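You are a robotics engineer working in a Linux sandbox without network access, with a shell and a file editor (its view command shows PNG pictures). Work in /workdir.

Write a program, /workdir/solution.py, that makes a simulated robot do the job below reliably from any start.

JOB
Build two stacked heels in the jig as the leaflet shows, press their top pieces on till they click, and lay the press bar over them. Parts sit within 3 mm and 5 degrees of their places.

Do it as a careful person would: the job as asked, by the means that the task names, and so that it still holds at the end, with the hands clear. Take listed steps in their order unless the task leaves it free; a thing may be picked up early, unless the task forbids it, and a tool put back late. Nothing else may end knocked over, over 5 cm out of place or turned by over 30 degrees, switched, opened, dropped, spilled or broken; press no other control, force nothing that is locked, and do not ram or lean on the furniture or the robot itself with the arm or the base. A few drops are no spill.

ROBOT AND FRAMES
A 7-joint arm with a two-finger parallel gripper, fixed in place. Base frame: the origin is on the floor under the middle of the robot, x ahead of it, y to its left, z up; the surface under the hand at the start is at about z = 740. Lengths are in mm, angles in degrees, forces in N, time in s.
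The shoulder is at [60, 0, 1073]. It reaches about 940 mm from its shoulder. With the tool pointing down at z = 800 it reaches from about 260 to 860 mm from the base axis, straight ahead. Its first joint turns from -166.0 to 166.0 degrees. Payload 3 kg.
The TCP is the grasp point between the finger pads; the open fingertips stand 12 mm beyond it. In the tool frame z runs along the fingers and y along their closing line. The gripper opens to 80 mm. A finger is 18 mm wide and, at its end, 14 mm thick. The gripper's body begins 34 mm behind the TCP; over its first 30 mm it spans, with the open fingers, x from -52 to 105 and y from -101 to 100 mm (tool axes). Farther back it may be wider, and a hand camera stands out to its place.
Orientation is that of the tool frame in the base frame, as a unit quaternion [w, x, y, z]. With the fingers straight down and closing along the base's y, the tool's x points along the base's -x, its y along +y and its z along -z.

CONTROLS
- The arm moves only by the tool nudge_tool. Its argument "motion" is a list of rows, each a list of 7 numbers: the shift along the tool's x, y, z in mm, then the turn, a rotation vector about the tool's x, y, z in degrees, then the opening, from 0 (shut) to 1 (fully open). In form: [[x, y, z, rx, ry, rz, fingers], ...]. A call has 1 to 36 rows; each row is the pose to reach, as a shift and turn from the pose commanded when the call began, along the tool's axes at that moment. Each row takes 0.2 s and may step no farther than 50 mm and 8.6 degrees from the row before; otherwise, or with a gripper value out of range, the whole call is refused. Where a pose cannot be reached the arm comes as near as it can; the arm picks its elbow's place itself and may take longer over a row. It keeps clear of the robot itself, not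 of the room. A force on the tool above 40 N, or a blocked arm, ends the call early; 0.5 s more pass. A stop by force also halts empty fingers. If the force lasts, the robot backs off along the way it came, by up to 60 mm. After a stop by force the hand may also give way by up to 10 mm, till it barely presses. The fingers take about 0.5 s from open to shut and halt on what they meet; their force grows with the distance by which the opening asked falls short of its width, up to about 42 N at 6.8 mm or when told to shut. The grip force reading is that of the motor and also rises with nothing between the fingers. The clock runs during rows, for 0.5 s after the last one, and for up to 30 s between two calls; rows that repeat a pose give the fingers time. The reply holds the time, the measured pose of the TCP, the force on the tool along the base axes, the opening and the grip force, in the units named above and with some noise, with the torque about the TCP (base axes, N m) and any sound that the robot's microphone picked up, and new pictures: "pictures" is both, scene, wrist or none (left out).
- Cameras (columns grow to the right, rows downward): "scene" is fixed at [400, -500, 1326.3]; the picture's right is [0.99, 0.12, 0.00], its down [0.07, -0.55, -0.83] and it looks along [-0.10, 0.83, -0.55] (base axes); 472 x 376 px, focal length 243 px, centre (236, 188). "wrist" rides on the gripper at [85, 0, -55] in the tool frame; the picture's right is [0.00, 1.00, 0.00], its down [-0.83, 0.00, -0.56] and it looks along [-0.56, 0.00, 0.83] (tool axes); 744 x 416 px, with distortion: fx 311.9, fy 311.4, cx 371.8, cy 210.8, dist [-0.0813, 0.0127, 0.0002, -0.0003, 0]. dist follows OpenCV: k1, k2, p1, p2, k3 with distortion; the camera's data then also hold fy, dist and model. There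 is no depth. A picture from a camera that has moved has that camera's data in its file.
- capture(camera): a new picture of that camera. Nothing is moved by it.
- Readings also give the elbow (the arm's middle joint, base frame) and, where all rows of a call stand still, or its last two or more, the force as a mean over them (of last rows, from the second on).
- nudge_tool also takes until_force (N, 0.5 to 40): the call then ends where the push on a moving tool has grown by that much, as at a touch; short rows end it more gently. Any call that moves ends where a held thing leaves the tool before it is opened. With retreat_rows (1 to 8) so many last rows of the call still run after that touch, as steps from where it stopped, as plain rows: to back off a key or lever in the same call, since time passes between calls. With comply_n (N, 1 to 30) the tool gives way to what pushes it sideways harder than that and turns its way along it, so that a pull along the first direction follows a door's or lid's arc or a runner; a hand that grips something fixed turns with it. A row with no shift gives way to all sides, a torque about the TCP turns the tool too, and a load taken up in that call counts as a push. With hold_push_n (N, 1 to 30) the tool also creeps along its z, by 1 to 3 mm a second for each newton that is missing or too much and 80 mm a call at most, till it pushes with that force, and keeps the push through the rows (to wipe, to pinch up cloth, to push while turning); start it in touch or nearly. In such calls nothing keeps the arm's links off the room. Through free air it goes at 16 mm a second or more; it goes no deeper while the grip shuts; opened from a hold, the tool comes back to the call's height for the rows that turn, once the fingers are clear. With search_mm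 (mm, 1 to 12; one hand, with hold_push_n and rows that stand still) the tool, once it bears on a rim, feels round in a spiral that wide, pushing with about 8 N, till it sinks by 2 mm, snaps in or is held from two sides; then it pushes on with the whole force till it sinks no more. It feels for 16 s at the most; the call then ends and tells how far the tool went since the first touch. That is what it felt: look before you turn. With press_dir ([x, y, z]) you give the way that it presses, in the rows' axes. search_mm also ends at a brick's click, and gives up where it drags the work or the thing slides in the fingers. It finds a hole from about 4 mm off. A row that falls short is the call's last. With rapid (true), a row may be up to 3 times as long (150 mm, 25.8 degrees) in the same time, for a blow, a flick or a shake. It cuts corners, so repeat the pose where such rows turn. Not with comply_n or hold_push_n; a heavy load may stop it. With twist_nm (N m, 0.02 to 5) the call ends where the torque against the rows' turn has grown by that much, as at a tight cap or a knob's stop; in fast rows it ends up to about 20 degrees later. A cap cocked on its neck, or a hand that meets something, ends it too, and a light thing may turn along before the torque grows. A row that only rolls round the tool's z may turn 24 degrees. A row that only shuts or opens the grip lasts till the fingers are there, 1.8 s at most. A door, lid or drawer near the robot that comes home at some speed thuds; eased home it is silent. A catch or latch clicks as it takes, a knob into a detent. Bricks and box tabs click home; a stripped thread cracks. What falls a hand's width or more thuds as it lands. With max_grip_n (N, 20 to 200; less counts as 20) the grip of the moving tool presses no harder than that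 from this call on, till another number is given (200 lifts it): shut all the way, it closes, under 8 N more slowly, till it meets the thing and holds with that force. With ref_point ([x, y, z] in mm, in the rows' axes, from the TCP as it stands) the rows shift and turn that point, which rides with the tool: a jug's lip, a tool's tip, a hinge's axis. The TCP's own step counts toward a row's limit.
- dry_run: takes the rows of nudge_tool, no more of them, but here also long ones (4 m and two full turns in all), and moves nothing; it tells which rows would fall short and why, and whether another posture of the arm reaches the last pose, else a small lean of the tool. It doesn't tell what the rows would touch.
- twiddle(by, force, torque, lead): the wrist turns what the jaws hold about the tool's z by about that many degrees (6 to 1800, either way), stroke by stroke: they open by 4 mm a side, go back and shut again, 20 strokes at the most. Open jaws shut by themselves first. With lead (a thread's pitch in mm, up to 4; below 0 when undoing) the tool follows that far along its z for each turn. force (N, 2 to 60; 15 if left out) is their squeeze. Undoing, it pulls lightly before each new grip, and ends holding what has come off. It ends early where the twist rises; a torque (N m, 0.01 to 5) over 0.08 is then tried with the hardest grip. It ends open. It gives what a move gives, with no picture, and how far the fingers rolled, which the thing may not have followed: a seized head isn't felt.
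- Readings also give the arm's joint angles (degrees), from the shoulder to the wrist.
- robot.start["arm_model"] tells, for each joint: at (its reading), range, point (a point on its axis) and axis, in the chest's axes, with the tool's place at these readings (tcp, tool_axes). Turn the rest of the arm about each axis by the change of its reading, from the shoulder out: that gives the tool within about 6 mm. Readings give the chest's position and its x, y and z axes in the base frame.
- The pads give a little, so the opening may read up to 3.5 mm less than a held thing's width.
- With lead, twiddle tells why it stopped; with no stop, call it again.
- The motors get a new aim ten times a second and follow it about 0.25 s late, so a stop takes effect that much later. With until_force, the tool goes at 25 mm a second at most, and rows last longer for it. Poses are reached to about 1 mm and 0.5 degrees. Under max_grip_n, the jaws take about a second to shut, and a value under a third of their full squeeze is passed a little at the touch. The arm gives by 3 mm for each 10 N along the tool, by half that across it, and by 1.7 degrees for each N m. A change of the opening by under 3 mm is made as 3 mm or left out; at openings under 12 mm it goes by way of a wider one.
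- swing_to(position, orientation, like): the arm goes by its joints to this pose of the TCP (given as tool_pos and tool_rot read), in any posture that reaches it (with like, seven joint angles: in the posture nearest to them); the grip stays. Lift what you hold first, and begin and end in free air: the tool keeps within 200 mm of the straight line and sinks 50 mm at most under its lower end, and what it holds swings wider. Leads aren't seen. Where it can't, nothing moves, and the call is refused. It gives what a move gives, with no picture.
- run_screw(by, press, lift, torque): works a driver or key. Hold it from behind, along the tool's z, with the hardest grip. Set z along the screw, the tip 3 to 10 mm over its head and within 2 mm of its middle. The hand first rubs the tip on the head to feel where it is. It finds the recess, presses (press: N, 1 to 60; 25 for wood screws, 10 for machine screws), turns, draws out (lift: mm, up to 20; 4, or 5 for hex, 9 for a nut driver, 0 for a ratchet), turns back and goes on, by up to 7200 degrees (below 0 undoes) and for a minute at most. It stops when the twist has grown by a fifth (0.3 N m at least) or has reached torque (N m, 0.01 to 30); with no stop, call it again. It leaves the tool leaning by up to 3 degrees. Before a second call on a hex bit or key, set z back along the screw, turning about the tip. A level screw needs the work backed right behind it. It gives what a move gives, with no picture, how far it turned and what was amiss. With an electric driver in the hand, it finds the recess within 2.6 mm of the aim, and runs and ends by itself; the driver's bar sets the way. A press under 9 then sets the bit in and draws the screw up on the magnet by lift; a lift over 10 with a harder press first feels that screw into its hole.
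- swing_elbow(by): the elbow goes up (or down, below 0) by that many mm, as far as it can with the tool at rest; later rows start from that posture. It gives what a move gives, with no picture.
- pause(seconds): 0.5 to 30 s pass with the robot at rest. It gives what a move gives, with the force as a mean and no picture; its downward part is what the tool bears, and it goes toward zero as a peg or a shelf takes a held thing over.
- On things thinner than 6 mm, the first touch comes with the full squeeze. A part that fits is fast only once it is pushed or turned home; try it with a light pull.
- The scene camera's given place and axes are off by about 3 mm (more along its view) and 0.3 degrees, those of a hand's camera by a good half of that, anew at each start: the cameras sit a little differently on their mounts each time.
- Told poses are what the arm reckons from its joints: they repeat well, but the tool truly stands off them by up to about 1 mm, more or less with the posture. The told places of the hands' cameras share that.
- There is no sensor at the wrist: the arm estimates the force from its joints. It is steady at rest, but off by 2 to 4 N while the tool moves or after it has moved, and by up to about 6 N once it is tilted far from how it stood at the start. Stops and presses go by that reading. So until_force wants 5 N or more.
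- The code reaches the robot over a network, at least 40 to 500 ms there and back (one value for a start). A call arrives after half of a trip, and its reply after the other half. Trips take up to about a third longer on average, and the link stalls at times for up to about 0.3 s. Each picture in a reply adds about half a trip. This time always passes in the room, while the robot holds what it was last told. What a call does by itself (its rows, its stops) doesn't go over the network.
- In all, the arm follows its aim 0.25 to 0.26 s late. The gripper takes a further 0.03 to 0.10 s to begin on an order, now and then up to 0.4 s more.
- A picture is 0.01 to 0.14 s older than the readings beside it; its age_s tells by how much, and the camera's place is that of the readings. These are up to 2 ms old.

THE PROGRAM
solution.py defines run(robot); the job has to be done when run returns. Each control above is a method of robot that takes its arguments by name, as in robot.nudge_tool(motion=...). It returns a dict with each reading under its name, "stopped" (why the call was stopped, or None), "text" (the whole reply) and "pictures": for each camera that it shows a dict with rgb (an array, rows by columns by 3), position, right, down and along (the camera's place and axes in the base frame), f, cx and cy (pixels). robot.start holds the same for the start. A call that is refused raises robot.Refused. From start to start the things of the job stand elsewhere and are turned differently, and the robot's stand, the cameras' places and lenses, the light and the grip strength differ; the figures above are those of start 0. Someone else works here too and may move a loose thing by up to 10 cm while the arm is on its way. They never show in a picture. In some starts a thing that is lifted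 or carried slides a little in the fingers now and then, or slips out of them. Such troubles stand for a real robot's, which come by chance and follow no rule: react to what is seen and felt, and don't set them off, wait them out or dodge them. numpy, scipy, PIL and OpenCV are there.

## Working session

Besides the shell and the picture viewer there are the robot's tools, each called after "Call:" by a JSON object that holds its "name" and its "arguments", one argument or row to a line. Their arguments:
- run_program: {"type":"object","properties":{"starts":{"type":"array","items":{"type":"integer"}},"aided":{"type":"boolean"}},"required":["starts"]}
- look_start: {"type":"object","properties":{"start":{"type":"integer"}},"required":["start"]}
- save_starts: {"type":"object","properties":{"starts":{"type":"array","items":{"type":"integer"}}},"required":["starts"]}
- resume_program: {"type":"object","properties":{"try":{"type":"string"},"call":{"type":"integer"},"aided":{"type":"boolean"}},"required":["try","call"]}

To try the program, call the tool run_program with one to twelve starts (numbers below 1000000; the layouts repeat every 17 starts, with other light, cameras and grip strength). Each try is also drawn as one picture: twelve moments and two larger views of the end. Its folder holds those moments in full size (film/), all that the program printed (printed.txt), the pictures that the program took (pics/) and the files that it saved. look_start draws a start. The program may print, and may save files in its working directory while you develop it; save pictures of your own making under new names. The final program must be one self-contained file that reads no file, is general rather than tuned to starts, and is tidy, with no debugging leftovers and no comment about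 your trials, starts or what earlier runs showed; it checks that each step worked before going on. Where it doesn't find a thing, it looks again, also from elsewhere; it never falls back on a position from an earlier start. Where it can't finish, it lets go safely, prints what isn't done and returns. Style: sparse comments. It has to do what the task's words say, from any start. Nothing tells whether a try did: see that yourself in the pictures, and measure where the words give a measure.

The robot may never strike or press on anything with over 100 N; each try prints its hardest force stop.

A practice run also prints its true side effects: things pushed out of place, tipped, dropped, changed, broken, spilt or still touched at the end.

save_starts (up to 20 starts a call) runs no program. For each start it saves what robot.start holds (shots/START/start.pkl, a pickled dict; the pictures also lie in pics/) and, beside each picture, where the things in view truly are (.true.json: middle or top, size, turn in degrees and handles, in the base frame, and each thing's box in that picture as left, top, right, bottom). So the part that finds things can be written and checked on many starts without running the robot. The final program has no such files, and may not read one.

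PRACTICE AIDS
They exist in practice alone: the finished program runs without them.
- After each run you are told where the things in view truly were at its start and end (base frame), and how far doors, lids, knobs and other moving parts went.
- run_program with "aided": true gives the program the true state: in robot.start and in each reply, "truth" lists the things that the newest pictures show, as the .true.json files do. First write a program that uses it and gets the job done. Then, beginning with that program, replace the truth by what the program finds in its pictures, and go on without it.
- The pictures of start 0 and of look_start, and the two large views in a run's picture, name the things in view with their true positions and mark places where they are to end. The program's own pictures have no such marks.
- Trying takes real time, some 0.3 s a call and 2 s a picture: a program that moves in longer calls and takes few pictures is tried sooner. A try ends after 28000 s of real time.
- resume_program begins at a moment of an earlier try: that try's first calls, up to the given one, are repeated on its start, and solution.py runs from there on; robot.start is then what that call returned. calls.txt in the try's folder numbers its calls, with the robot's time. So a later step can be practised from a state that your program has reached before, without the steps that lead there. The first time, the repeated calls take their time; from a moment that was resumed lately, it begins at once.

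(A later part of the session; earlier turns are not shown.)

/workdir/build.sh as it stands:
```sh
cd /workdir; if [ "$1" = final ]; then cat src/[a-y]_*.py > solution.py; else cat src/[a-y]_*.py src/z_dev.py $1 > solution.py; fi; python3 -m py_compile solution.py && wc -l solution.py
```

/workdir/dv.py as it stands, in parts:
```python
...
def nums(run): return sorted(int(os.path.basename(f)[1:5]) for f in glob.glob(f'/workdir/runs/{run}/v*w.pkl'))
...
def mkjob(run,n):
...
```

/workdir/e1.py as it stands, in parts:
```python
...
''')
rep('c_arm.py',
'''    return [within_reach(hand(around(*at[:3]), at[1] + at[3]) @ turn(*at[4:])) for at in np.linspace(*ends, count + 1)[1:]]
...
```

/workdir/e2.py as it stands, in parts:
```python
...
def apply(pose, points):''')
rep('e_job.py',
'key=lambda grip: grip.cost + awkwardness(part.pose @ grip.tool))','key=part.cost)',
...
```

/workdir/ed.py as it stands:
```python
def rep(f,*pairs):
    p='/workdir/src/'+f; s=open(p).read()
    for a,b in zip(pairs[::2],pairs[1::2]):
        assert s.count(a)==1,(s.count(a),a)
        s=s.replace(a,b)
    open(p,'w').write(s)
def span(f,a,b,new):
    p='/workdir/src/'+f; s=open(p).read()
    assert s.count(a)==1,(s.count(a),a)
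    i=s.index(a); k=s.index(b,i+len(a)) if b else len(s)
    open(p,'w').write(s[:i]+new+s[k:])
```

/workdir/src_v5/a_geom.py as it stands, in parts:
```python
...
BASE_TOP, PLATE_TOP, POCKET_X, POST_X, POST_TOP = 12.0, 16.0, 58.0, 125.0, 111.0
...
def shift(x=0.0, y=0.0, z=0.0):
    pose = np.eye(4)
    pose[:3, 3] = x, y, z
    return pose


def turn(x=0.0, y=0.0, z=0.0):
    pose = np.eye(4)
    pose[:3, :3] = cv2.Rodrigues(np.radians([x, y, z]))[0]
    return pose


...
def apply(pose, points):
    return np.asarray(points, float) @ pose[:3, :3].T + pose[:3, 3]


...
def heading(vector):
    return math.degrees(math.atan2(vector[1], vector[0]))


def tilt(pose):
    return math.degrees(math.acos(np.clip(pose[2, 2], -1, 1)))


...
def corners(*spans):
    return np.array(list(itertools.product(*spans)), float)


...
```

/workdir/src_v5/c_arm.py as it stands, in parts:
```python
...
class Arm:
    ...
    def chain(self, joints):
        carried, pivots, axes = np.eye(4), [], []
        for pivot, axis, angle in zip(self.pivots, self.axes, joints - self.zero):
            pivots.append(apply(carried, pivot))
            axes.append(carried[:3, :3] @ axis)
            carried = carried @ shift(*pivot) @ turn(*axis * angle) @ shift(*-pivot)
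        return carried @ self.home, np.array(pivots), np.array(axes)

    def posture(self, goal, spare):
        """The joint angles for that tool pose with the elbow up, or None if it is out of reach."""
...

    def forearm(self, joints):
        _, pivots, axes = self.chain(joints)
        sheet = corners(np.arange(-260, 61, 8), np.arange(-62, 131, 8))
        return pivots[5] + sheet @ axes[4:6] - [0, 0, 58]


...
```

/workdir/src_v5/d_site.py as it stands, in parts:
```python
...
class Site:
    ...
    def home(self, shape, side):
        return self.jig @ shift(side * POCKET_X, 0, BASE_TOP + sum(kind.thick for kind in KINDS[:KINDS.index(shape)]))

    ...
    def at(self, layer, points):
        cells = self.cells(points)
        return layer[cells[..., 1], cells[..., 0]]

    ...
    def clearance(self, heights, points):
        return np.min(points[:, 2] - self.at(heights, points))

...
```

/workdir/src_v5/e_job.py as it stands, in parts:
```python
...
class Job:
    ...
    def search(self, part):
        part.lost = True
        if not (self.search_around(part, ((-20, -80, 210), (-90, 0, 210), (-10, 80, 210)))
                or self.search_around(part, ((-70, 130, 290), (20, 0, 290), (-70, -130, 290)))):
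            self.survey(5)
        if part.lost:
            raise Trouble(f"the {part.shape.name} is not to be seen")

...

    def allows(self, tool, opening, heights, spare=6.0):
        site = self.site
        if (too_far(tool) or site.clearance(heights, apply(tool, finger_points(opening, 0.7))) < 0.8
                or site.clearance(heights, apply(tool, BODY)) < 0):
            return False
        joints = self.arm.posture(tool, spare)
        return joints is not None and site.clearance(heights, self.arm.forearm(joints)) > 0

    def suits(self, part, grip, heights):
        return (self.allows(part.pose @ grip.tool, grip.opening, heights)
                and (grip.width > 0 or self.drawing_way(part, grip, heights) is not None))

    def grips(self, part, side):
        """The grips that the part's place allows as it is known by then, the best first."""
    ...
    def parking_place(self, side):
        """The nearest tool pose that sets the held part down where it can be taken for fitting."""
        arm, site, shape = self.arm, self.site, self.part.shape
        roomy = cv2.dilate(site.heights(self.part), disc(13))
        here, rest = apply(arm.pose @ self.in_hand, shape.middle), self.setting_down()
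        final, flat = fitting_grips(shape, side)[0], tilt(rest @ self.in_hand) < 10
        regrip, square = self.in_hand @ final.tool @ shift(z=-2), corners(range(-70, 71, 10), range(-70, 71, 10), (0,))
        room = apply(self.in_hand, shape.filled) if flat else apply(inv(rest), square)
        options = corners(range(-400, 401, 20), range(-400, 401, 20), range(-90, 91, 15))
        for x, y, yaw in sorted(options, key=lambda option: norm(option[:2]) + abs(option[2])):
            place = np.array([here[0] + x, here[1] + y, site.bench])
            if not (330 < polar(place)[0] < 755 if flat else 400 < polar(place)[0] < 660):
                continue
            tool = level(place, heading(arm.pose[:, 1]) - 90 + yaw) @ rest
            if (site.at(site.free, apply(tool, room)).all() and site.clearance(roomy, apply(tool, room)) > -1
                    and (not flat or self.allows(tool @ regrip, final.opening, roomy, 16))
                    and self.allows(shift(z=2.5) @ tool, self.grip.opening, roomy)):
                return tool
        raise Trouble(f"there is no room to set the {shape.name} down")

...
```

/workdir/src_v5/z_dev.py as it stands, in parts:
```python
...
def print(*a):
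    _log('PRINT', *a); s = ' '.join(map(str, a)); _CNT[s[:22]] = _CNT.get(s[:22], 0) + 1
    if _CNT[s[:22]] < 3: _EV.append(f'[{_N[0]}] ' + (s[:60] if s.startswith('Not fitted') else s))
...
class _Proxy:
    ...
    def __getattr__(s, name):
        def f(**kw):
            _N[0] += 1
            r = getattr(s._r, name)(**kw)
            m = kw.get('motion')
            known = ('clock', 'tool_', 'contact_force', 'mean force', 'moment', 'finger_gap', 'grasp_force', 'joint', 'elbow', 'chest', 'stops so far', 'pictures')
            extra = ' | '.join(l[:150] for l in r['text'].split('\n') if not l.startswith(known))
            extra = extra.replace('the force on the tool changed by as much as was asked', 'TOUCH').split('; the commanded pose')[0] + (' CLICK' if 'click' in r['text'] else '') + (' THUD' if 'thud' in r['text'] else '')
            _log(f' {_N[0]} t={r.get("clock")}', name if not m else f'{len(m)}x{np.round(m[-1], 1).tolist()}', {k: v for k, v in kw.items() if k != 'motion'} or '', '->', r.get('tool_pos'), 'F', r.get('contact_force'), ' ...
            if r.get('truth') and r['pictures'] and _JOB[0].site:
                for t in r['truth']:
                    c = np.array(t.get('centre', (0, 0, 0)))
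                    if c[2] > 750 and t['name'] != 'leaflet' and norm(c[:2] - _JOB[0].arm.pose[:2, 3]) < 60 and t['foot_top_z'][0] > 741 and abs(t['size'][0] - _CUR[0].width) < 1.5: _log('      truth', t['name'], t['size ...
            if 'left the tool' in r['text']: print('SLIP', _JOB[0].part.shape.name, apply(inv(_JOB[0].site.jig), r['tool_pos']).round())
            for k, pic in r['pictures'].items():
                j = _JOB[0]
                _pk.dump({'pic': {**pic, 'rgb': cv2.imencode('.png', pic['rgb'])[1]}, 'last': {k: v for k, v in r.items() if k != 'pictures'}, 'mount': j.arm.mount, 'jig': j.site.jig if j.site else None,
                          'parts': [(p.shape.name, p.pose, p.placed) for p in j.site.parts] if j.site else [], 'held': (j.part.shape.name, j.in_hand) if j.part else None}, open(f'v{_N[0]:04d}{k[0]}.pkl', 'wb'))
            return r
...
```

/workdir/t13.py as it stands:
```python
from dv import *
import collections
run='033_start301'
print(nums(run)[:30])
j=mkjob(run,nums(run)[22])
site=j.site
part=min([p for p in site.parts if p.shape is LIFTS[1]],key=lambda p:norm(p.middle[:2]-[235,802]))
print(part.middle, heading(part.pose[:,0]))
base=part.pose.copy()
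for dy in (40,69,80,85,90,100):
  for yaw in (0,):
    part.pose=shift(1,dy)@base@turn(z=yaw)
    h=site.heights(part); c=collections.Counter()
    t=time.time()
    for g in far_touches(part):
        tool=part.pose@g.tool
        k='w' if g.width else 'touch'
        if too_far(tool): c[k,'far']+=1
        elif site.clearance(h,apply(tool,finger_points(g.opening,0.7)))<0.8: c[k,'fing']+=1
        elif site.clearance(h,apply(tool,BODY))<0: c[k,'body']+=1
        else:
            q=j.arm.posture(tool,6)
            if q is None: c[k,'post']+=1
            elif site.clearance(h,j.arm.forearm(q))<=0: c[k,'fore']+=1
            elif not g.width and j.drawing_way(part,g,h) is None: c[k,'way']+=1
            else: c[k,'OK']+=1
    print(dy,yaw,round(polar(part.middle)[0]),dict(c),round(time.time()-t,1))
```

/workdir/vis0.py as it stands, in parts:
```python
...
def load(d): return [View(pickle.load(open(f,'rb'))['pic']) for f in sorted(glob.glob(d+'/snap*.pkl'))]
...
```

View /workdir/m1.png

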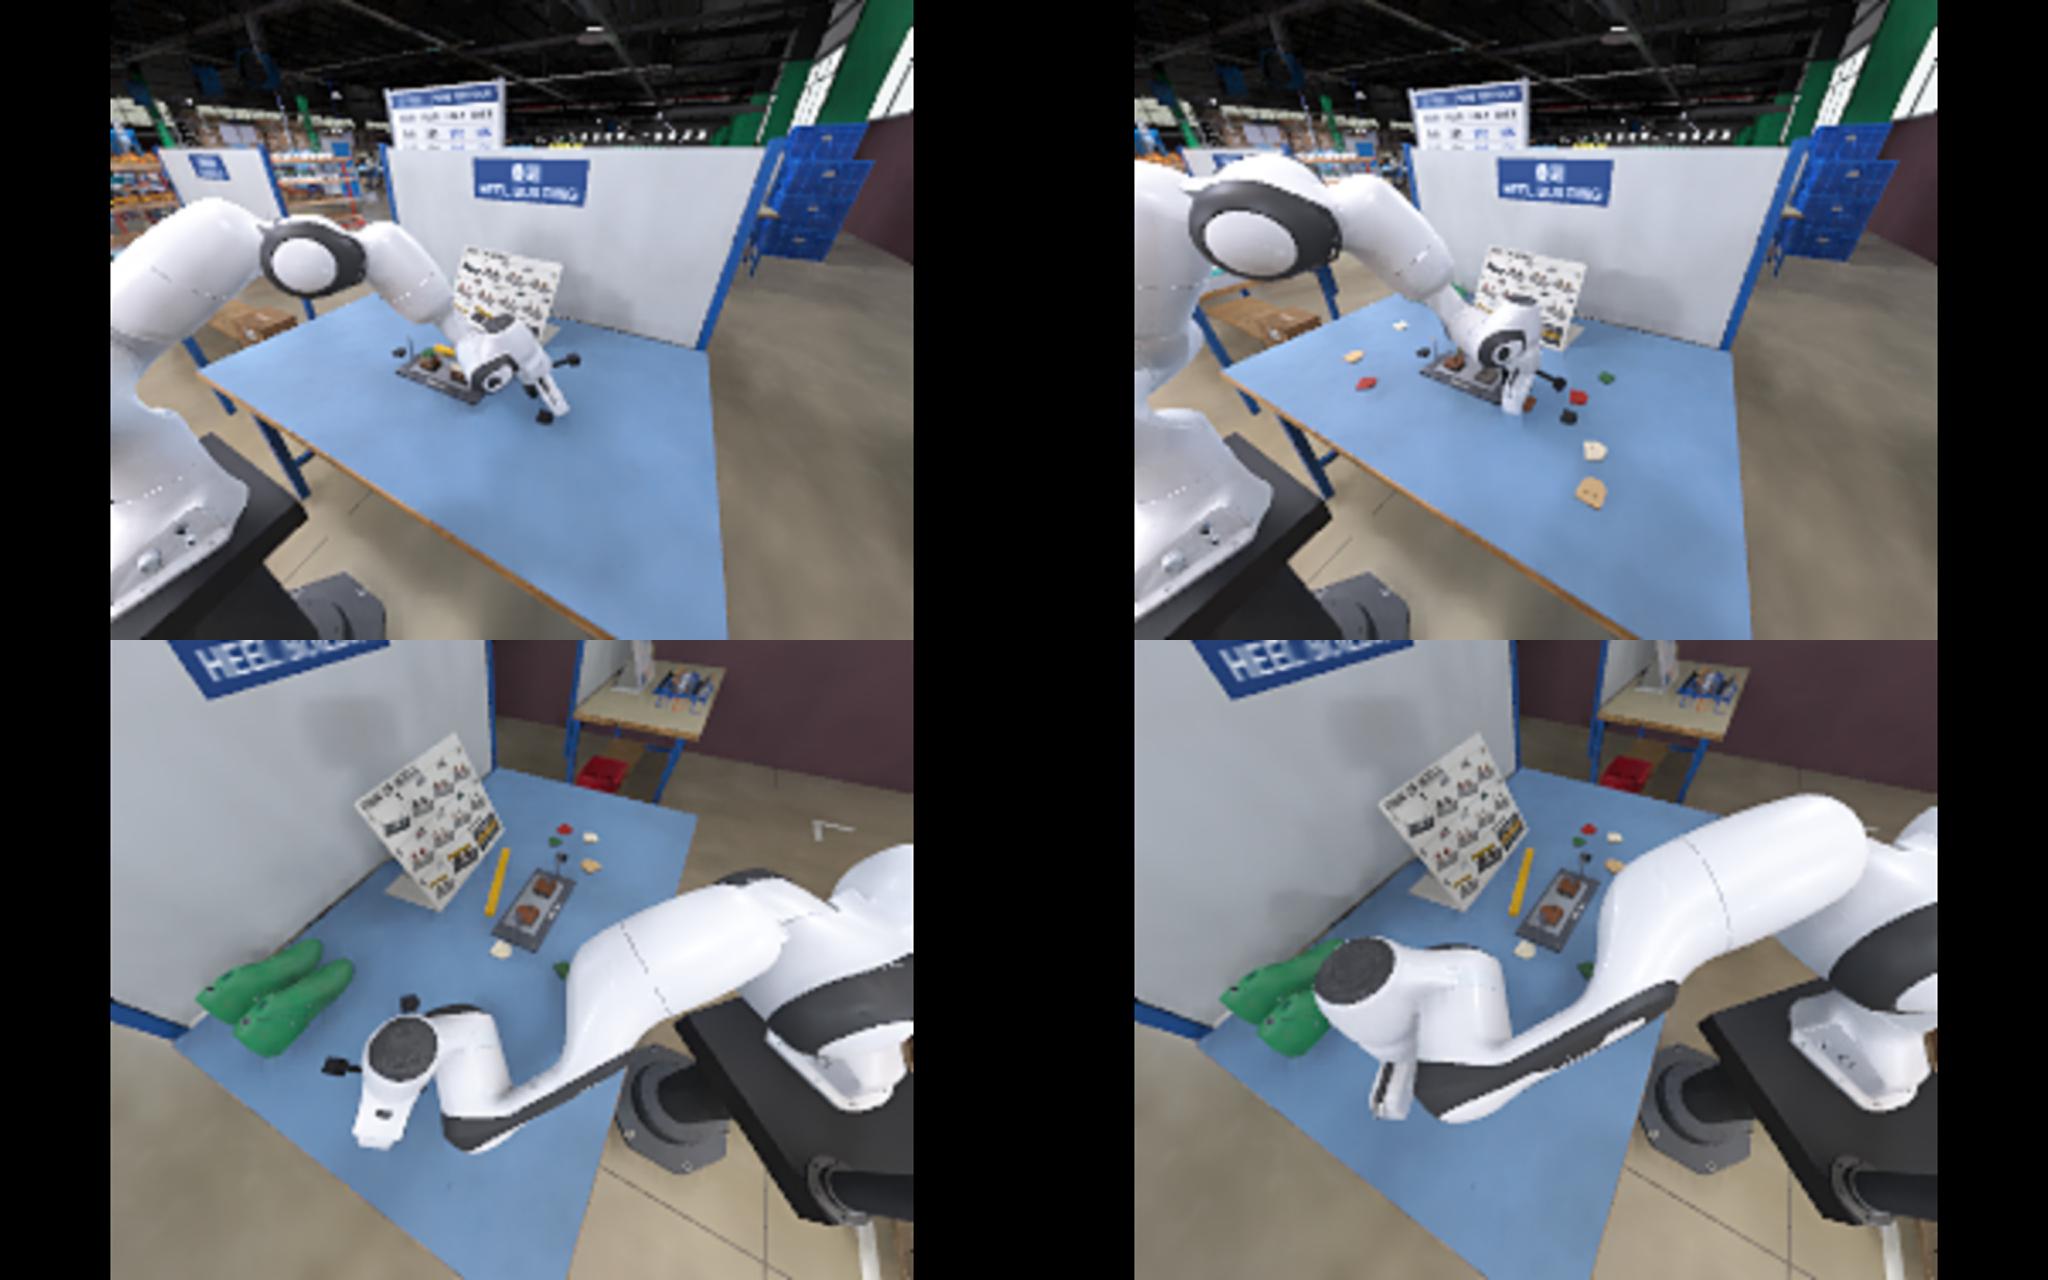

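```bash
cd /workdir && cat > t15.py <<'EOF'
from dv import *
from multiprocessing import Pool
def one(run):
    ns=nums(run); out=[]
    j=mkjob(run,ns[17]); site=j.site; site.parts=j.first
    for shape,side in j.steps:
        loose=[p for p in site.parts if p.shape is shape and not p.placed]
        if not loose: out.append((shape.name,side,'missing')); continue
        part=max(loose,key=lambda p: side*apply(inv(site.jig),p.middle)[0])
        g=next(j.grips(part,side),None); park=None
        if g and g.width and not g.final:
            j.part,j.grip,j.in_hand=part,g,inv(g.tool); j.arm.pose=shift(z=20)@part.pose@g.tool
            t=time.time()
            try: T=j.parking_place(side); park=(T[:2,3].round().tolist(),round(heading(T[:,1])))
            except Trouble: park='NOROOM'
            j.part=None
            if time.time()-t>3: print(run,shape.name,'slow park',time.time()-t)
        out.append((shape.name,side,g and (round(g.cost,1),round(g.width),round(180-tilt(g.tool))),park))
        part.pose,part.placed=site.home(shape,side),True
    return run,out
runs={}
for r in sorted(glob.glob('runs/02[45]_*')): runs[int(r.split('start')[1])%17]=os.path.basename(r)
res=dict(Pool(4).map(one,list(runs.values())))
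pickle.dump(res,open(sys.argv[1],'wb')); print(len(res))
if len(sys.argv)>2:
    old=pickle.load(open(sys.argv[2],'rb'))
    for r in res:
        for a,b in zip(old[r],res[r]):
            if a!=b or b[2] is None: print(r,a,'=>',b[2:])
EOF
time python3 t15.py old.pkl
python3 - <<'EOF'
from ed import *
rep('c_arm.py','''    def forearm(self, joints):
        _, pivots, axes = self.chain(joints)
        sheet = corners(np.arange(-260, 61, 8), np.arange(-62, 131, 8))
        return pivots[5] + sheet @ axes[4:6] - [0, 0, 58]
''','''    def forearm(self, joints, swing=0.0):
        """Points under the forearm and the wrist, with the wrist swung that far round the tool's axis."""
        tool, pivots, axes = self.chain(joints)
        swung = tool @ turn(z=swing) @ inv(tool)
        across, breadth = swung[:3, :3] @ axes[5], range(-62, 131, 8)
        points = np.vstack([corners(range(-256, 1, 8), breadth) @ [axes[4], across],
                            corners(range(-56, 57, 8), breadth) @ [np.cross(across, (0, 0, 1)), across]])
        return apply(swung, pivots[5]) + points - [0, 0, 58]
''')
rep('e_job.py','''heights, spare=6.0):''','''heights, spare=6.0, swing=20.0):''',
'''        return joints is not None and site.clearance(heights, self.arm.forearm(joints)) > 0
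''','''        if joints is None or site.clearance(heights, self.arm.forearm(joints)) < 10:
            return False
        # the arm picks its posture itself, so tall things get a wider berth
        swept = np.vstack([self.arm.forearm(joints, angle) for angle in np.linspace(-swing, swing, 4)])
        return np.all(site.at(heights, swept) < np.maximum(swept[:, 2], site.bench + 30))
''','''self.allows(shift(z=2.5) @ tool, self.grip.opening, roomy))''','''self.allows(shift(z=2.5) @ tool, self.grip.opening, roomy, swing=60))''')
EOF
time python3 t15.py new.pkl old.pkl; python3 t13.py
```

```text
17
17
025_start221 ('red lift', 1, (113.2, 50, 22), ([768.0, 262.0], -83)) => ((128.2, 50, 22), ([748.0, 222.0], -74))
025_start222 ('tan lift', -1, (137.2, 53, 37), ([563.0, 558.0], -40)) => ((139.6, 53, 41), ([563.0, 558.0], -40))
024_start105 ('brown lift', 1, (106.0, 55, 0), ([566.0, -212.0], 62)) => ((106.0, 55, 0), ([606.0, -172.0], 62))
024_start110 ('green lift', 1, (134.2, 43, 32), ([650.0, -467.0], -138)) => ((134.2, 43, 32), ([648.0, -466.0], -78))
024_start111 ('brown lift', 1, (104.8, 57, 8), ([726.0, 272.0], 107)) => ((104.8, 57, 8), ([746.0, 312.0], 107))
024_start111 ('cream lift', 1, (113.2, 44, 22), ([761.0, 235.0], -67)) => ((113.2, 44, 22), ([781.0, 215.0], -67))
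025_start216 ('press bar', 0, (104.8, 26, 8), ([493.0, 609.0], 49)) => ((104.8, 26, 8), ([733.0, 309.0], 124))
025_start217 ('top piece', -1, (128.2, 39, 22), ([331.0, 701.0], 158)) => ((131.6, 45, 16), ([371.0, 679.0], 109))
025_start218 ('brown lift', 1, (124.6, 57, 41), ([665.0, -447.0], -138)) => ((124.6, 57, 41), ([666.0, -448.0], -123))
[2, 4, 6, 8, 10, 13, 15, 17, 20, 22, 24, 26, 29, 31, 33, 35, 37, 39, 46, 54, 57, 65, 72, 74, 81, 90, 92, 99, 107, 109]
[234.41 802.3  748.8 ] 158.77053541258704
40 0 860 {('touch', 'OK'): 4} 0.3
69 0 889 {('touch', 'OK'): 4} 0.2
80 0 900 {('touch', 'far'): 1, ('touch', 'OK'): 3} 0.2
85 0 904 {('touch', 'far'): 2, ('touch', 'OK'): 2} 0.1
90 0 909 {('touch', 'far'): 3, ('touch', 'OK'): 1} 0.1
100 0 919 {('touch', 'far'): 4} 0.0
real	1m2.677s
user	1m58.278s
sys	0m2.401s

real	1m9.939s
user	2m12.607s
sys	0m2.387s
```

```bash
cd /workdir && python3 - <<'EOF'
from ed import *
span('e_job.py','''        joints = self.arm.posture(tool, spare)
''','''    def suits''','''        joints, floor = self.arm.posture(tool, spare), site.bench + 25
        if joints is None or self.arm.forearm(joints)[:, 2].min() < floor:
            return False
        # the arm picks its posture itself, so tall things get a wider berth
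        swept = np.vstack([self.arm.forearm(joints, angle) for angle in np.linspace(-swing, swing, 5)])
        return np.all(site.at(heights, swept) < np.maximum(swept[:, 2], floor))

''')
rep('z_dev.py','''            if 'left the tool' in r['text']''','''            if ' leant ' in r['text'] or 'was blocked' in r['text']: print('LEANT', extra[:60])
            if 'left the tool' in r['text']''')
EOF
python3 t15.py new.pkl old.pkl; python3 t13.py
cat > t16.py <<'EOF'
from dv import *
import re
# least distance between the real wrist/forearm (capsules) and the post tops or bench, over all logged calls
for r in sorted(sum([glob.glob('runs/'+a) for a in sys.argv[1:]],[])):
    run=os.path.basename(r)
    class R: start=pickle.load(open('shots/0/start.pkl','rb'))
    arm=Arm(R); jig=pickle.load(open(f'{r}/v{nums(run)[-1]:04d}w.pkl','rb'))['jig']
    posts=apply(jig,corners((-POST_X,POST_X),(0,),(POST_TOP,POST_TOP-30,POST_TOP-60))); best=(999,); low=(999,)
    for l in open(r+'/log.txt'):
        m=re.search(r' q \[(.+?)\]',l)
        if not m: continue
        q=np.array([int(x) for x in m.group(1).split(',')],float); q+=.5*np.sign(q)
        T,p,a=arm.chain(q)
        pts=p[5]+np.array([(0,t) for t in range(-10,91,10)]+[(-s,90-s*.15) for s in range(0,160,10)]+[(-s,0) for s in range(160,380,20)])@a[4:6]
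        d=norm(pts[:,None]-posts,axis=2).min()-47
        best=min(best,(round(d),l.split()[0])); low=min(low,(round(pts[:,2].min()-47-jig[2,3]),l.split()[0]))
    print(run,int(run.split('start')[1])%17,best,low)
EOF
python3 t16.py '024_*' '025_*' '037_*'
```

```text
17
025_start221 ('red lift', 1, (113.2, 50, 22), ([768.0, 262.0], -83)) => ((128.2, 50, 22), ([769.0, 262.0], -89))
025_start222 ('tan lift', -1, (137.2, 53, 37), ([563.0, 558.0], -40)) => ((139.6, 53, 41), ([563.0, 558.0], -40))
024_start105 ('brown lift', 1, (106.0, 55, 0), ([566.0, -212.0], 62)) => ((106.0, 55, 0), ([606.0, -172.0], 62))
024_start109 ('brown lift', 1, (131.2, 57, 27), ([755.0, 282.0], 99)) => ((131.2, 57, 27), ([754.0, 281.0], 114))
024_start110 ('green lift', 1, (134.2, 43, 32), ([650.0, -467.0], -138)) => ((134.2, 43, 32), ([648.0, -466.0], -78))
024_start111 ('brown lift', 1, (104.8, 57, 8), ([726.0, 272.0], 107)) => ((104.8, 57, 8), ([746.0, 312.0], 107))
024_start111 ('cream lift', 1, (113.2, 44, 22), ([761.0, 235.0], -67)) => ((113.2, 44, 22), ([781.0, 215.0], -67))
024_start113 ('cream lift', 1, (119.2, 46, 32), ([758.0, 271.0], -70)) => ((119.2, 46, 32), ([758.0, 251.0], -70))
025_start216 ('press bar', 0, (104.8, 26, 8), ([493.0, 609.0], 49)) => ((104.8, 26, 8), ([733.0, 309.0], 124))
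025_start217 ('top piece', -1, (128.2, 39, 22), ([331.0, 701.0], 158)) => ((128.2, 39, 22), ([371.0, 681.0], 158))
025_start218 ('brown lift', 1, (124.6, 57, 41), ([665.0, -447.0], -138)) => ((124.6, 57, 41), ([666.0, -448.0], -123))
[2, 4, 6, 8, 10, 13, 15, 17, 20, 22, 24, 26, 29, 31, 33, 35, 37, 39, 46, 54, 57, 65, 72, 74, 81, 90, 92, 99, 107, 109]
[234.41 802.3  748.8 ] 158.77053541258704
40 0 860 {('touch', 'OK'): 4} 0.3
69 0 889 {('touch', 'OK'): 4} 0.2
80 0 900 {('touch', 'far'): 1, ('touch', 'OK'): 3} 0.2
85 0 904 {('touch', 'far'): 2, ('touch', 'OK'): 2} 0.1
90 0 909 {('touch', 'far'): 3, ('touch', 'OK'): 1} 0.1
100 0 919 {('touch', 'far'): 4} 0.0
024_start102 0 (14, '228') (121, '228')
024_start103 1 (55, '119') (55, '123')
024_start104 2 (58, '316') (135, '316')
024_start105 3 (60, '450') (150, '162')
024_start106 4 (77, '125') (128, '125')
024_start107 5 (46, '336') (112, '80')
024_start108 6 (64, '152') (165, '152')
024_start109 7 (27, '128') (91, '128')
024_start110 8 (-1, '293') (92, '293')
024_start111 9 (30, '287') (118, '148')
024_start112 10 (58, '146') (159, '46')
024_start113 11 (24, '246') (91, '246')
025_start114 12 (62, '403') (129, '329')
025_start115 13 (37, '307') (126, '307')
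025_start116 14 (21, '114') (51, '114')
025_start117 15 (64, '129') (130, '201')
025_start118 16 (42, '151') (135, '151')
025_start216 12 (62, '406') (131, '349')
025_start217 13 (46, '317') (136, '317')
025_start218 14 (21, '128') (51, '128')
025_start219 15 (64, '134') (124, '202')
025_start220 16 (38, '146') (131, '213')
025_start221 0 (24, '209') (128, '209')
025_start222 1 (55, '116') (78, '121')
037_start314 8 (0, '303') (85, '303')
```

```bash
cd /workdir && sh build.sh
```

```text
1486 solution.py
```

Call:
{"name": "run_program", "arguments": {
  "starts": [340,341,343,347,348,349,351,352,353,354]
}}

```text
start 340: the program ran to its end; ended at 931 s after 429 calls; force stops 0; side effects: none; picture: runs/039_start340/film.png
truly, at the start (base frame, mm): heel seat middle [352.0, 509.0, 773.0], turned -132.0 degrees; heel lift middle [134.0, 492.0, 744.0], turned -42.0 degrees; heel lift middle [403.0, 721.0, 744.0], turned -55.0 degrees; heel lift middle [407.0, 576.0, 744.0], turned 34.0 degrees; heel lift middle [155.0, 633.0, 744.0], turned -61.0 degrees; heel lift middle [258.0, 558.0, 744.0], turned -90.0 degrees; heel seat middle [705.0, 274.0, 773.0], turned 99.0 degrees; heel lift middle [421.0, 366.0, 744.0], turned -64.0 degrees; heel lift middle [855.0, 70.0, 744.0], turned 0.0 degrees; heel lift middle [850.0, 319.0, 744.0], turned 22.0 degrees; heel lift middle [817.0, 201.0, 744.0], turned 118.0 degrees; heel lift middle [627.0, 87.0, 744.0], turned -19.0 degrees; press bar middle [613.0, 481.0, 748.0], turned -44.0 degrees; top piece middle [226.0, 446.0, 745.0], turned -127.0 degrees; top piece middle [549.0, 258.0, 745.0], turned -175.0 degrees
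truly, at the end (base frame, mm): heel seat middle [522.0, 463.0, 785.0], turned -45.0 degrees; heel lift middle [521.0, 462.0, 770.0], turned -46.0 degrees; heel lift middle [519.0, 461.0, 779.0], turned -45.0 degrees; heel lift middle [518.0, 460.0, 788.0], turned -45.0 degrees; heel lift middle [516.0, 458.0, 797.0], turned -45.0 degrees; heel lift middle [515.0, 457.0, 806.0], turned -45.0 degrees; heel seat middle [605.0, 381.0, 785.0], turned -44.0 degrees; heel lift middle [605.0, 380.0, 770.0], turned -46.0 degrees; heel lift middle [603.0, 379.0, 779.0], turned -45.0 degrees; heel lift middle [601.0, 377.0, 788.0], turned -44.0 degrees; heel lift middle [600.0, 376.0, 797.0], turned -44.0 degrees; heel lift middle [598.0, 375.0, 806.0], turned -44.0 degrees; press bar middle [555.0, 413.0, 830.0], turned -45.0 degrees; top piece middle [515.0, 456.0, 817.0], turned -45.0 degrees; top piece middle [598.0, 374.0, 817.0], turned -44.0 degrees; leaflet middle [810.0, 635.0, 873.0], turned -55.0 degrees
[65] !heel seat has shifted in the fingers [65] Setback with a heel seat: the heel seat has shifted in the fingers. [307] SLIP green lift [-58. -37. 106.] [307] Setback with a green lift: the arm did not get to its goal (stopped in row 16: the held thing left the tool; the commanded pose is now the measured one). [400] DRAW [429] OK clicks 2 cpu 27s

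start 341: the program ran to its end; ended at 785 s after 343 calls; force stops 0; side effects: none; picture: runs/039_start341/film.png
truly, at the start (base frame, mm): heel seat middle [385.0, 713.0, 773.0], turned -28.0 degrees; heel lift middle [458.0, 572.0, 744.0], turned 126.0 degrees; heel lift middle [687.0, 618.0, 744.0], turned 59.0 degrees; heel lift middle [482.0, 296.0, 744.0], turned -59.0 degrees; heel lift middle [441.0, 453.0, 744.0], turned 16.0 degrees; heel lift middle [666.0, 493.0, 744.0], turned -78.0 degrees; heel seat middle [742.0, 63.0, 773.0], turned 32.0 degrees; heel lift middle [666.0, -74.0, 744.0], turned 139.0 degrees; heel lift middle [370.0, 53.0, 744.0], turned 162.0 degrees; heel lift middle [636.0, -284.0, 744.0], turned -32.0 degrees; heel lift middle [521.0, -7.0, 744.0], turned 96.0 degrees; heel lift middle [360.0, 174.0, 744.0], turned 86.0 degrees; press bar middle [720.0, 263.0, 748.0], turned -87.0 degrees; top piece middle [592.0, 483.0, 745.0], turned -28.0 degrees; top piece middle [520.0, -188.0, 745.0], turned 173.0 degrees
truly, at the end (base frame, mm): heel seat middle [598.0, 308.0, 785.0], turned -91.0 degrees; heel lift middle [596.0, 309.0, 770.0], turned -91.0 degrees; heel lift middle [594.0, 309.0, 779.0], turned -91.0 degrees; heel lift middle [593.0, 309.0, 788.0], turned -91.0 degrees; heel lift middle [591.0, 309.0, 797.0], turned -90.0 degrees; heel lift middle [589.0, 308.0, 806.0], turned -91.0 degrees; heel seat middle [597.0, 192.0, 785.0], turned -89.0 degrees; heel lift middle [595.0, 191.0, 770.0], turned -89.0 degrees; heel lift middle [594.0, 191.0, 779.0], turned -89.0 degrees; heel lift middle [592.0, 191.0, 788.0], turned -89.0 degrees; heel lift middle [590.0, 192.0, 797.0], turned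 -89.0 degrees; heel lift middle [589.0, 192.0, 806.0], turned -88.0 degrees; press bar middle [586.0, 250.0, 830.0], turned -90.0 degrees; top piece middle [587.0, 308.0, 817.0], turned -90.0 degrees; top piece middle [587.0, 191.0, 817.0], turned -90.0 degrees; leaflet middle [932.0, 211.0, 873.0], turned -93.0 degrees
[100] slide brow [3,0,-1,0,1,0] [134] slide tan  [3,0,-2,0,1,-1] [188] slide red  [3,0,-4,0,2,-1] [263] slide gree [-3,0,-4,0,-1,1] [343] OK clicks 2 cpu 20s

start 343: the program ran to its end; ended at 1057 s after 520 calls; force stops 0; side effects: none; picture: runs/039_start343/film.png
truly, at the start (base frame, mm): heel seat middle [672.0, 517.0, 773.0], turned -68.0 degrees; heel lift middle [571.0, 434.0, 744.0], turned -104.0 degrees; heel lift middle [364.0, 445.0, 744.0], turned 63.0 degrees; heel lift middle [777.0, 82.0, 744.0], turned 94.0 degrees; heel lift middle [490.0, 208.0, 744.0], turned 81.0 degrees; heel lift middle [583.0, 235.0, 744.0], turned -79.0 degrees; heel seat middle [468.0, -89.0, 773.0], turned 96.0 degrees; heel lift middle [587.0, -133.0, 744.0], turned -147.0 degrees; heel lift middle [683.0, -523.0, 744.0], turned 25.0 degrees; heel lift middle [343.0, -176.0, 744.0], turned 30.0 degrees; heel lift middle [731.0, -383.0, 744.0], turned 48.0 degrees; heel lift middle [618.0, -308.0, 744.0], turned -108.0 degrees; press bar middle [677.0, -22.0, 748.0], turned -90.0 degrees; top piece middle [767.0, 373.0, 745.0], turned -180.0 degrees; top piece middle [367.0, -260.0, 745.0], turned -102.0 degrees
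truly, at the end (base frame, mm): heel seat middle [597.0, 108.0, 785.0], turned -91.0 degrees; heel lift middle [595.0, 109.0, 770.0], turned -90.0 degrees; heel lift middle [594.0, 109.0, 779.0], turned -91.0 degrees; heel lift middle [592.0, 109.0, 788.0], turned -91.0 degrees; heel lift middle [590.0, 109.0, 797.0], turned -91.0 degrees; heel lift middle [589.0, 109.0, 806.0], turned -90.0 degrees; heel seat middle [598.0, -8.0, 785.0], turned -90.0 degrees; heel lift middle [596.0, -8.0, 770.0], turned -90.0 degrees; heel lift middle [595.0, -8.0, 779.0], turned -90.0 degrees; heel lift middle [592.0, -8.0, 788.0], turned -90.0 degrees; heel lift middle [590.0, -8.0, 797.0], turned -90.0 degrees; heel lift middle [589.0, -8.0, 806.0], turned -92.0 degrees; press bar middle [585.0, 50.0, 830.0], turned -90.0 degrees; top piece middle [587.0, 109.0, 817.0], turned -90.0 degrees; top piece middle [587.0, -8.0, 817.0], turned -90.0 degrees; leaflet middle [935.0, 62.0, 873.0], turned -88.0 degrees
[94] SLIP brown lift [-203.  119.   54.] [94] Setback with a brown lift: the arm did not get to its goal (stopped in row 10: the held thing left the tool; the commanded pose is now the measured one). [260] SLIP cream lift [-158. -110.   33.] [260] Setback with a cream lift: the arm did not get to its goal (stopped in row 6: the held thing left the tool; the commanded pose is now the measured one). [309] SLIP cream lift [260. 161.  34.] [309] Setback with a cream lift: the arm did not get to its goal (stopped in row 10: the held thing left the tool; the commanded pose is now the measured one). [326] SLIP cream lift [146. 148.  42.] [428] Setback with a top piece: the top piece did not come up with the hand. [429] SLIP top piece [-300.  143.   34.] [520] OK clicks 2 cpu 34s

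start 347: the program ran to its end; ended at 778 s after 360 calls; force stops 0; side effects: none; picture: runs/039_start347/film.png
truly, at the start (base frame, mm): heel seat middle [307.0, 756.0, 773.0], turned -177.0 degrees; heel lift middle [51.0, 754.0, 744.0], turned 33.0 degrees; heel lift middle [223.0, 490.0, 744.0], turned -83.0 degrees; heel lift middle [375.0, 672.0, 744.0], turned 131.0 degrees; heel lift middle [271.0, 414.0, 744.0], turned -107.0 degrees; heel lift middle [209.0, 736.0, 744.0], turned -42.0 degrees; heel seat middle [379.0, 357.0, 773.0], turned -164.0 degrees; heel lift middle [796.0, 438.0, 744.0], turned -1.0 degrees; heel lift middle [599.0, 339.0, 744.0], turned -121.0 degrees; heel lift middle [820.0, 203.0, 744.0], turned 13.0 degrees; heel lift middle [686.0, 290.0, 744.0], turned 1.0 degrees; heel lift middle [485.0, 177.0, 744.0], turned 26.0 degrees; press bar middle [552.0, 552.0, 748.0], turned 153.0 degrees; top piece middle [253.0, 602.0, 745.0], turned 166.0 degrees; top piece middle [728.0, 378.0, 745.0], turned -162.0 degrees
truly, at the end (base frame, mm): heel seat middle [417.0, 499.0, 785.0], turned -45.0 degrees; heel lift middle [415.0, 498.0, 770.0], turned -45.0 degrees; heel lift middle [414.0, 497.0, 779.0], turned -45.0 degrees; heel lift middle [413.0, 495.0, 788.0], turned -45.0 degrees; heel lift middle [411.0, 495.0, 797.0], turned -45.0 degrees; heel lift middle [410.0, 493.0, 806.0], turned -45.0 degrees; heel seat middle [499.0, 417.0, 785.0], turned -45.0 degrees; heel lift middle [498.0, 416.0, 770.0], turned -45.0 degrees; heel lift middle [497.0, 415.0, 779.0], turned -45.0 degrees; heel lift middle [495.0, 414.0, 788.0], turned -45.0 degrees; heel lift middle [494.0, 412.0, 797.0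], turned -45.0 degrees; heel lift middle [492.0, 411.0, 806.0], turned -45.0 degrees; press bar middle [449.0, 450.0, 830.0], turned 135.0 degrees; top piece middle [409.0, 492.0, 817.0], turned -44.0 degrees; top piece middle [491.0, 410.0, 817.0], turned -46.0 degrees; leaflet middle [683.0, 728.0, 873.0], turned -40.0 degrees
[360] OK clicks 2 cpu 23s

start 348: the program ran to its end; ended at 939 s after 440 calls; force stops 1, the hardest at 40 N; side effects: none; picture: runs/039_start348/film.png
truly, at the start (base frame, mm): heel seat middle [523.0, 384.0, 773.0], turned -107.0 degrees; heel lift middle [644.0, 152.0, 744.0], turned -179.0 degrees; heel lift middle [489.0, 243.0, 744.0], turned -85.0 degrees; heel lift middle [423.0, 89.0, 744.0], turned -148.0 degrees; heel lift middle [700.0, 270.0, 744.0], turned -96.0 degrees; heel lift middle [784.0, -62.0, 744.0], turned -72.0 degrees; heel seat middle [760.0, -323.0, 773.0], turned -137.0 degrees; heel lift middle [586.0, -328.0, 744.0], turned 102.0 degrees; heel lift middle [418.0, -585.0, 744.0], turned -95.0 degrees; heel lift middle [652.0, -469.0, 744.0], turned -164.0 degrees; heel lift middle [509.0, -562.0, 744.0], turned -154.0 degrees; heel lift middle [768.0, -511.0, 744.0], turned -23.0 degrees; press bar middle [684.0, -170.0, 748.0], turned -90.0 degrees; top piece middle [611.0, 62.0, 745.0], turned -81.0 degrees; top piece middle [574.0, -473.0, 745.0], turned -168.0 degrees
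truly, at the end (base frame, mm): heel seat middle [598.0, -92.0, 785.0], turned -90.0 degrees; heel lift middle [596.0, -92.0, 770.0], turned -90.0 degrees; heel lift middle [594.0, -92.0, 779.0], turned -90.0 degrees; heel lift middle [593.0, -92.0, 788.0], turned -90.0 degrees; heel lift middle [591.0, -92.0, 797.0], turned -90.0 degrees; heel lift middle [589.0, -92.0, 806.0], turned -90.0 degrees; heel seat middle [597.0, -208.0, 785.0], turned -89.0 degrees; heel lift middle [596.0, -209.0, 770.0], turned -90.0 degrees; heel lift middle [595.0, -209.0, 779.0], turned -89.0 degrees; heel lift middle [593.0, -209.0, 788.0], turned -89.0 degrees; heel lift middle [591.0, -208.0, 797.0], turned -90.0 degrees; heel lift middle [589.0, -209.0, 806.0], turned -90.0 degrees; press bar middle [586.0, -150.0, 830.0], turned -90.0 degrees; top piece middle [587.0, -92.0, 817.0], turned -90.0 degrees; top piece middle [587.0, -209.0, 817.0], turned -90.0 degrees; leaflet middle [943.0, -141.0, 873.0], turned -95.0 degrees
[183] !hand met something on its way to the red lift [183] Setback with a red lift: the hand met something on its way to the red lift. [378] slide top  [6,1,-4,0,-6,0] [378] !top piece has slid too far in the fingers [378] Setback with a top piece: the top piece has slid too far in the fingers. [411] DRAW [440] OK clicks 2 cpu 29s

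start 349: the program ran to its end; ended at 789 s after 391 calls; force stops 0; side effects: none; picture: runs/039_start349/film.png
truly, at the start (base frame, mm): heel seat middle [296.0, 752.0, 773.0], turned 14.0 degrees; heel lift middle [477.0, 668.0, 744.0], turned -72.0 degrees; heel lift middle [230.0, 601.0, 744.0], turned -39.0 degrees; heel lift middle [314.0, 392.0, 744.0], turned 57.0 degrees; heel lift middle [383.0, 450.0, 744.0], turned 129.0 degrees; heel lift middle [420.0, 554.0, 744.0], turned 60.0 degrees; heel seat middle [414.0, 340.0, 773.0], turned 153.0 degrees; heel lift middle [788.0, 349.0, 744.0], turned 17.0 degrees; heel lift middle [899.0, -35.0, 744.0], turned 85.0 degrees; heel lift middle [852.0, 164.0, 744.0], turned 80.0 degrees; heel lift middle [860.0, 275.0, 744.0], turned 113.0 degrees; heel lift middle [620.0, 137.0, 744.0], turned 173.0 degrees; press bar middle [643.0, 507.0, 748.0], turned -46.0 degrees; top piece middle [336.0, 564.0, 745.0], turned 138.0 degrees; top piece middle [800.0, 54.0, 745.0], turned 46.0 degrees
truly, at the end (base frame, mm): heel seat middle [523.0, 464.0, 785.0], turned -45.0 degrees; heel lift middle [521.0, 463.0, 770.0], turned -46.0 degrees; heel lift middle [520.0, 461.0, 779.0], turned -46.0 degrees; heel lift middle [519.0, 461.0, 788.0], turned -45.0 degrees; heel lift middle [518.0, 459.0, 797.0], turned -45.0 degrees; heel lift middle [517.0, 458.0, 806.0], turned -46.0 degrees; heel seat middle [605.0, 381.0, 785.0], turned -44.0 degrees; heel lift middle [604.0, 380.0, 770.0], turned -44.0 degrees; heel lift middle [602.0, 379.0, 779.0], turned -44.0 degrees; heel lift middle [601.0, 377.0, 788.0], turned -43.0 degrees; heel lift middle [601.0, 376.0, 797.0], turned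 -45.0 degrees; heel lift middle [599.0, 375.0, 806.0], turned -45.0 degrees; press bar middle [555.0, 413.0, 830.0], turned -45.0 degrees; top piece middle [515.0, 456.0, 817.0], turned -44.0 degrees; top piece middle [598.0, 374.0, 817.0], turned -46.0 degrees; leaflet middle [768.0, 667.0, 873.0], turned -48.0 degrees
[47] slide heel [0,0,1,1,-2,0] [391] OK clicks 2 cpu 22s

start 351: the program ran to its end; ended at 858 s after 389 calls; force stops 0; side effects: none; picture: runs/039_start351/film.png
truly, at the start (base frame, mm): heel seat middle [349.0, 713.0, 773.0], turned 79.0 degrees; heel lift middle [116.0, 557.0, 744.0], turned 123.0 degrees; heel lift middle [481.0, 666.0, 744.0], turned 137.0 degrees; heel lift middle [230.0, 497.0, 744.0], turned 1.0 degrees; heel lift middle [246.0, 741.0, 744.0], turned 16.0 degrees; heel lift middle [298.0, 431.0, 744.0], turned 175.0 degrees; heel seat middle [421.0, 197.0, 773.0], turned 46.0 degrees; heel lift middle [623.0, 352.0, 744.0], turned -31.0 degrees; heel lift middle [560.0, 277.0, 744.0], turned 1.0 degrees; heel lift middle [811.0, 239.0, 744.0], turned 51.0 degrees; heel lift middle [839.0, 389.0, 744.0], turned 35.0 degrees; heel lift middle [641.0, 33.0, 744.0], turned 141.0 degrees; press bar middle [622.0, 465.0, 748.0], turned 132.0 degrees; top piece middle [199.0, 645.0, 745.0], turned 81.0 degrees; top piece middle [697.0, 295.0, 745.0], turned 14.0 degrees
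truly, at the end (base frame, mm): heel seat middle [417.0, 499.0, 785.0], turned -46.0 degrees; heel lift middle [416.0, 498.0, 770.0], turned -46.0 degrees; heel lift middle [415.0, 497.0, 779.0], turned -46.0 degrees; heel lift middle [413.0, 496.0, 788.0], turned -46.0 degrees; heel lift middle [412.0, 495.0, 797.0], turned -46.0 degrees; heel lift middle [410.0, 493.0, 806.0], turned -46.0 degrees; heel seat middle [498.0, 416.0, 785.0], turned -44.0 degrees; heel lift middle [497.0, 415.0, 770.0], turned -45.0 degrees; heel lift middle [496.0, 414.0, 779.0], turned -44.0 degrees; heel lift middle [494.0, 413.0, 788.0], turned -45.0 degrees; heel lift middle [493.0, 411.0, 797.0], turned -45.0 degrees; heel lift middle [492.0, 410.0, 806.0], turned -47.0 degrees; press bar middle [450.0, 449.0, 830.0], turned 135.0 degrees; top piece middle [409.0, 492.0, 817.0], turned -45.0 degrees; top piece middle [491.0, 409.0, 817.0], turned -45.0 degrees; leaflet middle [649.0, 761.0, 873.0], turned -49.0 degrees
[123] !hand met something on its way to the brown lift [123] Setback with a brown lift: the hand met something on its way to the brown lift. [389] OK clicks 2 cpu 24s

start 352: the program ran to its end; ended at 832 s after 388 calls; force stops 0; side effects: none; picture: runs/039_start352/film.png
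truly, at the start (base frame, mm): heel seat middle [143.0, 599.0, 773.0], turned -179.0 degrees; heel lift middle [183.0, 482.0, 744.0], turned -123.0 degrees; heel lift middle [235.0, 802.0, 744.0], turned 159.0 degrees; heel lift middle [307.0, 714.0, 744.0], turned 178.0 degrees; heel lift middle [444.0, 551.0, 744.0], turned 137.0 degrees; heel lift middle [346.0, 423.0, 744.0], turned -172.0 degrees; heel seat middle [796.0, -44.0, 773.0], turned 175.0 degrees; heel lift middle [493.0, 254.0, 744.0], turned 16.0 degrees; heel lift middle [673.0, 199.0, 744.0], turned -76.0 degrees; heel lift middle [873.0, 199.0, 744.0], turned 21.0 degrees; heel lift middle [801.0, 131.0, 744.0], turned 160.0 degrees; heel lift middle [818.0, 258.0, 744.0], turned 34.0 degrees; press bar middle [693.0, 488.0, 748.0], turned -26.0 degrees; top piece middle [368.0, 786.0, 745.0], turned 177.0 degrees; top piece middle [734.0, 267.0, 745.0], turned 152.0 degrees
truly, at the end (base frame, mm): heel seat middle [523.0, 463.0, 785.0], turned -46.0 degrees; heel lift middle [521.0, 462.0, 770.0], turned -46.0 degrees; heel lift middle [520.0, 461.0, 779.0], turned -45.0 degrees; heel lift middle [519.0, 459.0, 788.0], turned -48.0 degrees; heel lift middle [517.0, 458.0, 797.0], turned -48.0 degrees; heel lift middle [516.0, 458.0, 806.0], turned -46.0 degrees; heel seat middle [605.0, 381.0, 785.0], turned -44.0 degrees; heel lift middle [605.0, 380.0, 770.0], turned -45.0 degrees; heel lift middle [603.0, 378.0, 779.0], turned -45.0 degrees; heel lift middle [602.0, 377.0, 788.0], turned -45.0 degrees; heel lift middle [600.0, 376.0, 797.0], turned -43.0 degrees; heel lift middle [599.0, 375.0, 806.0], turned -44.0 degrees; press bar middle [555.0, 414.0, 830.0], turned -45.0 degrees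; top piece middle [515.0, 456.0, 817.0], turned -45.0 degrees; top piece middle [598.0, 374.0, 817.0], turned -45.0 degrees; leaflet middle [842.0, 609.0, 873.0], turned -41.0 degrees
[388] OK clicks 2 cpu 23s

start 353: the program ran to its end; ended at 828 s after 377 calls; force stops 0; side effects: none; picture: runs/039_start353/film.png
truly, at the start (base frame, mm): heel seat middle [170.0, 705.0, 773.0], turned 50.0 degrees; heel lift middle [257.0, 533.0, 744.0], turned 131.0 degrees; heel lift middle [140.0, 583.0, 744.0], turned -48.0 degrees; heel lift middle [402.0, 664.0, 744.0], turned 30.0 degrees; heel lift middle [356.0, 605.0, 744.0], turned -15.0 degrees; heel seat middle [547.0, 236.0, 773.0], turned 176.0 degrees; heel lift middle [699.0, 220.0, 744.0], turned -23.0 degrees; heel lift middle [738.0, 113.0, 744.0], turned -175.0 degrees; heel lift middle [778.0, 306.0, 744.0], turned 86.0 degrees; heel lift middle [621.0, 8.0, 744.0], turned 143.0 degrees; heel lift middle [298.0, 383.0, 744.0], turned -34.0 degrees; press bar middle [625.0, 491.0, 748.0], turned -60.0 degrees; top piece middle [864.0, 175.0, 745.0], turned 10.0 degrees
truly, at the end (base frame, mm): heel seat middle [416.0, 499.0, 785.0], turned -45.0 degrees; heel lift middle [415.0, 498.0, 770.0], turned -45.0 degrees; heel lift middle [414.0, 497.0, 779.0], turned -45.0 degrees; heel lift middle [412.0, 496.0, 788.0], turned -45.0 degrees; heel lift middle [411.0, 494.0, 797.0], turned -45.0 degrees; heel lift middle [410.0, 492.0, 806.0], turned -45.0 degrees; heel seat middle [499.0, 417.0, 785.0], turned -45.0 degrees; heel lift middle [498.0, 416.0, 770.0], turned -45.0 degrees; heel lift middle [497.0, 414.0, 779.0], turned -44.0 degrees; heel lift middle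 [496.0, 413.0, 788.0], turned -44.0 degrees; heel lift middle [494.0, 412.0, 797.0], turned -46.0 degrees; heel lift middle [493.0, 411.0, 806.0], turned -45.0 degrees; press bar middle [449.0, 450.0, 830.0], turned -45.0 degrees; top piece middle [409.0, 492.0, 817.0], turned -45.0 degrees; top piece middle [492.0, 409.0, 817.0], turned -45.0 degrees; leaflet middle [747.0, 630.0, 873.0], turned -41.0 degrees
[377] OK clicks 2 cpu 22s

start 354: the program ran to its end; ended at 831 s after 421 calls; force stops 0; side effects: none; picture: runs/039_start354/film.png
truly, at the start (base frame, mm): heel seat middle [692.0, 429.0, 773.0], turned -23.0 degrees; heel lift middle [555.0, 311.0, 744.0], turned 147.0 degrees; heel lift middle [727.0, 184.0, 744.0], turned -73.0 degrees; heel lift middle [604.0, 135.0, 744.0], turned -162.0 degrees; heel lift middle [437.0, 456.0, 744.0], turned 80.0 degrees; heel lift middle [759.0, -119.0, 744.0], turned -49.0 degrees; heel seat middle [851.0, -300.0, 773.0], turned -146.0 degrees; heel lift middle [769.0, -526.0, 744.0], turned 147.0 degrees; heel lift middle [376.0, -297.0, 744.0], turned 142.0 degrees; heel lift middle [394.0, -491.0, 744.0], turned -85.0 degrees; heel lift middle [763.0, -204.0, 744.0], turned 164.0 degrees; heel lift middle [685.0, -301.0, 744.0], turned -48.0 degrees; press bar middle [696.0, -115.0, 748.0], turned -89.0 degrees; top piece middle [727.0, 269.0, 745.0], turned 39.0 degrees; top piece middle [436.0, -186.0, 745.0], turned 140.0 degrees
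truly, at the end (base frame, mm): heel seat middle [596.0, 8.0, 785.0], turned -90.0 degrees; heel lift middle [594.0, 8.0, 770.0], turned -90.0 degrees; heel lift middle [593.0, 8.0, 779.0], turned -91.0 degrees; heel lift middle [591.0, 8.0, 788.0], turned -91.0 degrees; heel lift middle [590.0, 8.0, 797.0], turned -90.0 degrees; heel lift middle [588.0, 8.0, 806.0], turned -89.0 degrees; heel seat middle [597.0, -108.0, 785.0], turned -90.0 degrees; heel lift middle [595.0, -108.0, 770.0], turned -90.0 degrees; heel lift middle [593.0, -109.0, 779.0], turned -90.0 degrees; heel lift middle [592.0, -108.0, 788.0], turned -90.0 degrees; heel lift middle [590.0, -108.0, 797.0], turned -89.0 degrees; heel lift middle [588.0, -109.0, 806.0], turned -92.0 degrees; press bar middle [586.0, -50.0, 830.0], turned -90.0 degrees; top piece middle [586.0, 8.0, 817.0], turned -90.0 degrees; top piece middle [586.0, -108.0, 817.0], turned -90.0 degrees; leaflet middle [915.0, 44.0, 873.0], turned -87.0 degrees
[89] SLIP brown lift [-227.  -83.   86.] [89] Setback with a brown lift: the arm did not get to its goal (stopped in row 10: the held thing left the tool; the commanded pose is now the measured one). [287] slide crea [3,1,-3,0,0,-1] [421] OK clicks 2 cpu 28s
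```

```bash
cd /workdir && python3 t16.py '038_*'; grep -c "leant\|was blocked" runs/038_*/log.txt
```

```text
grep: runs/038_*/log.txt: No such file or directory
```

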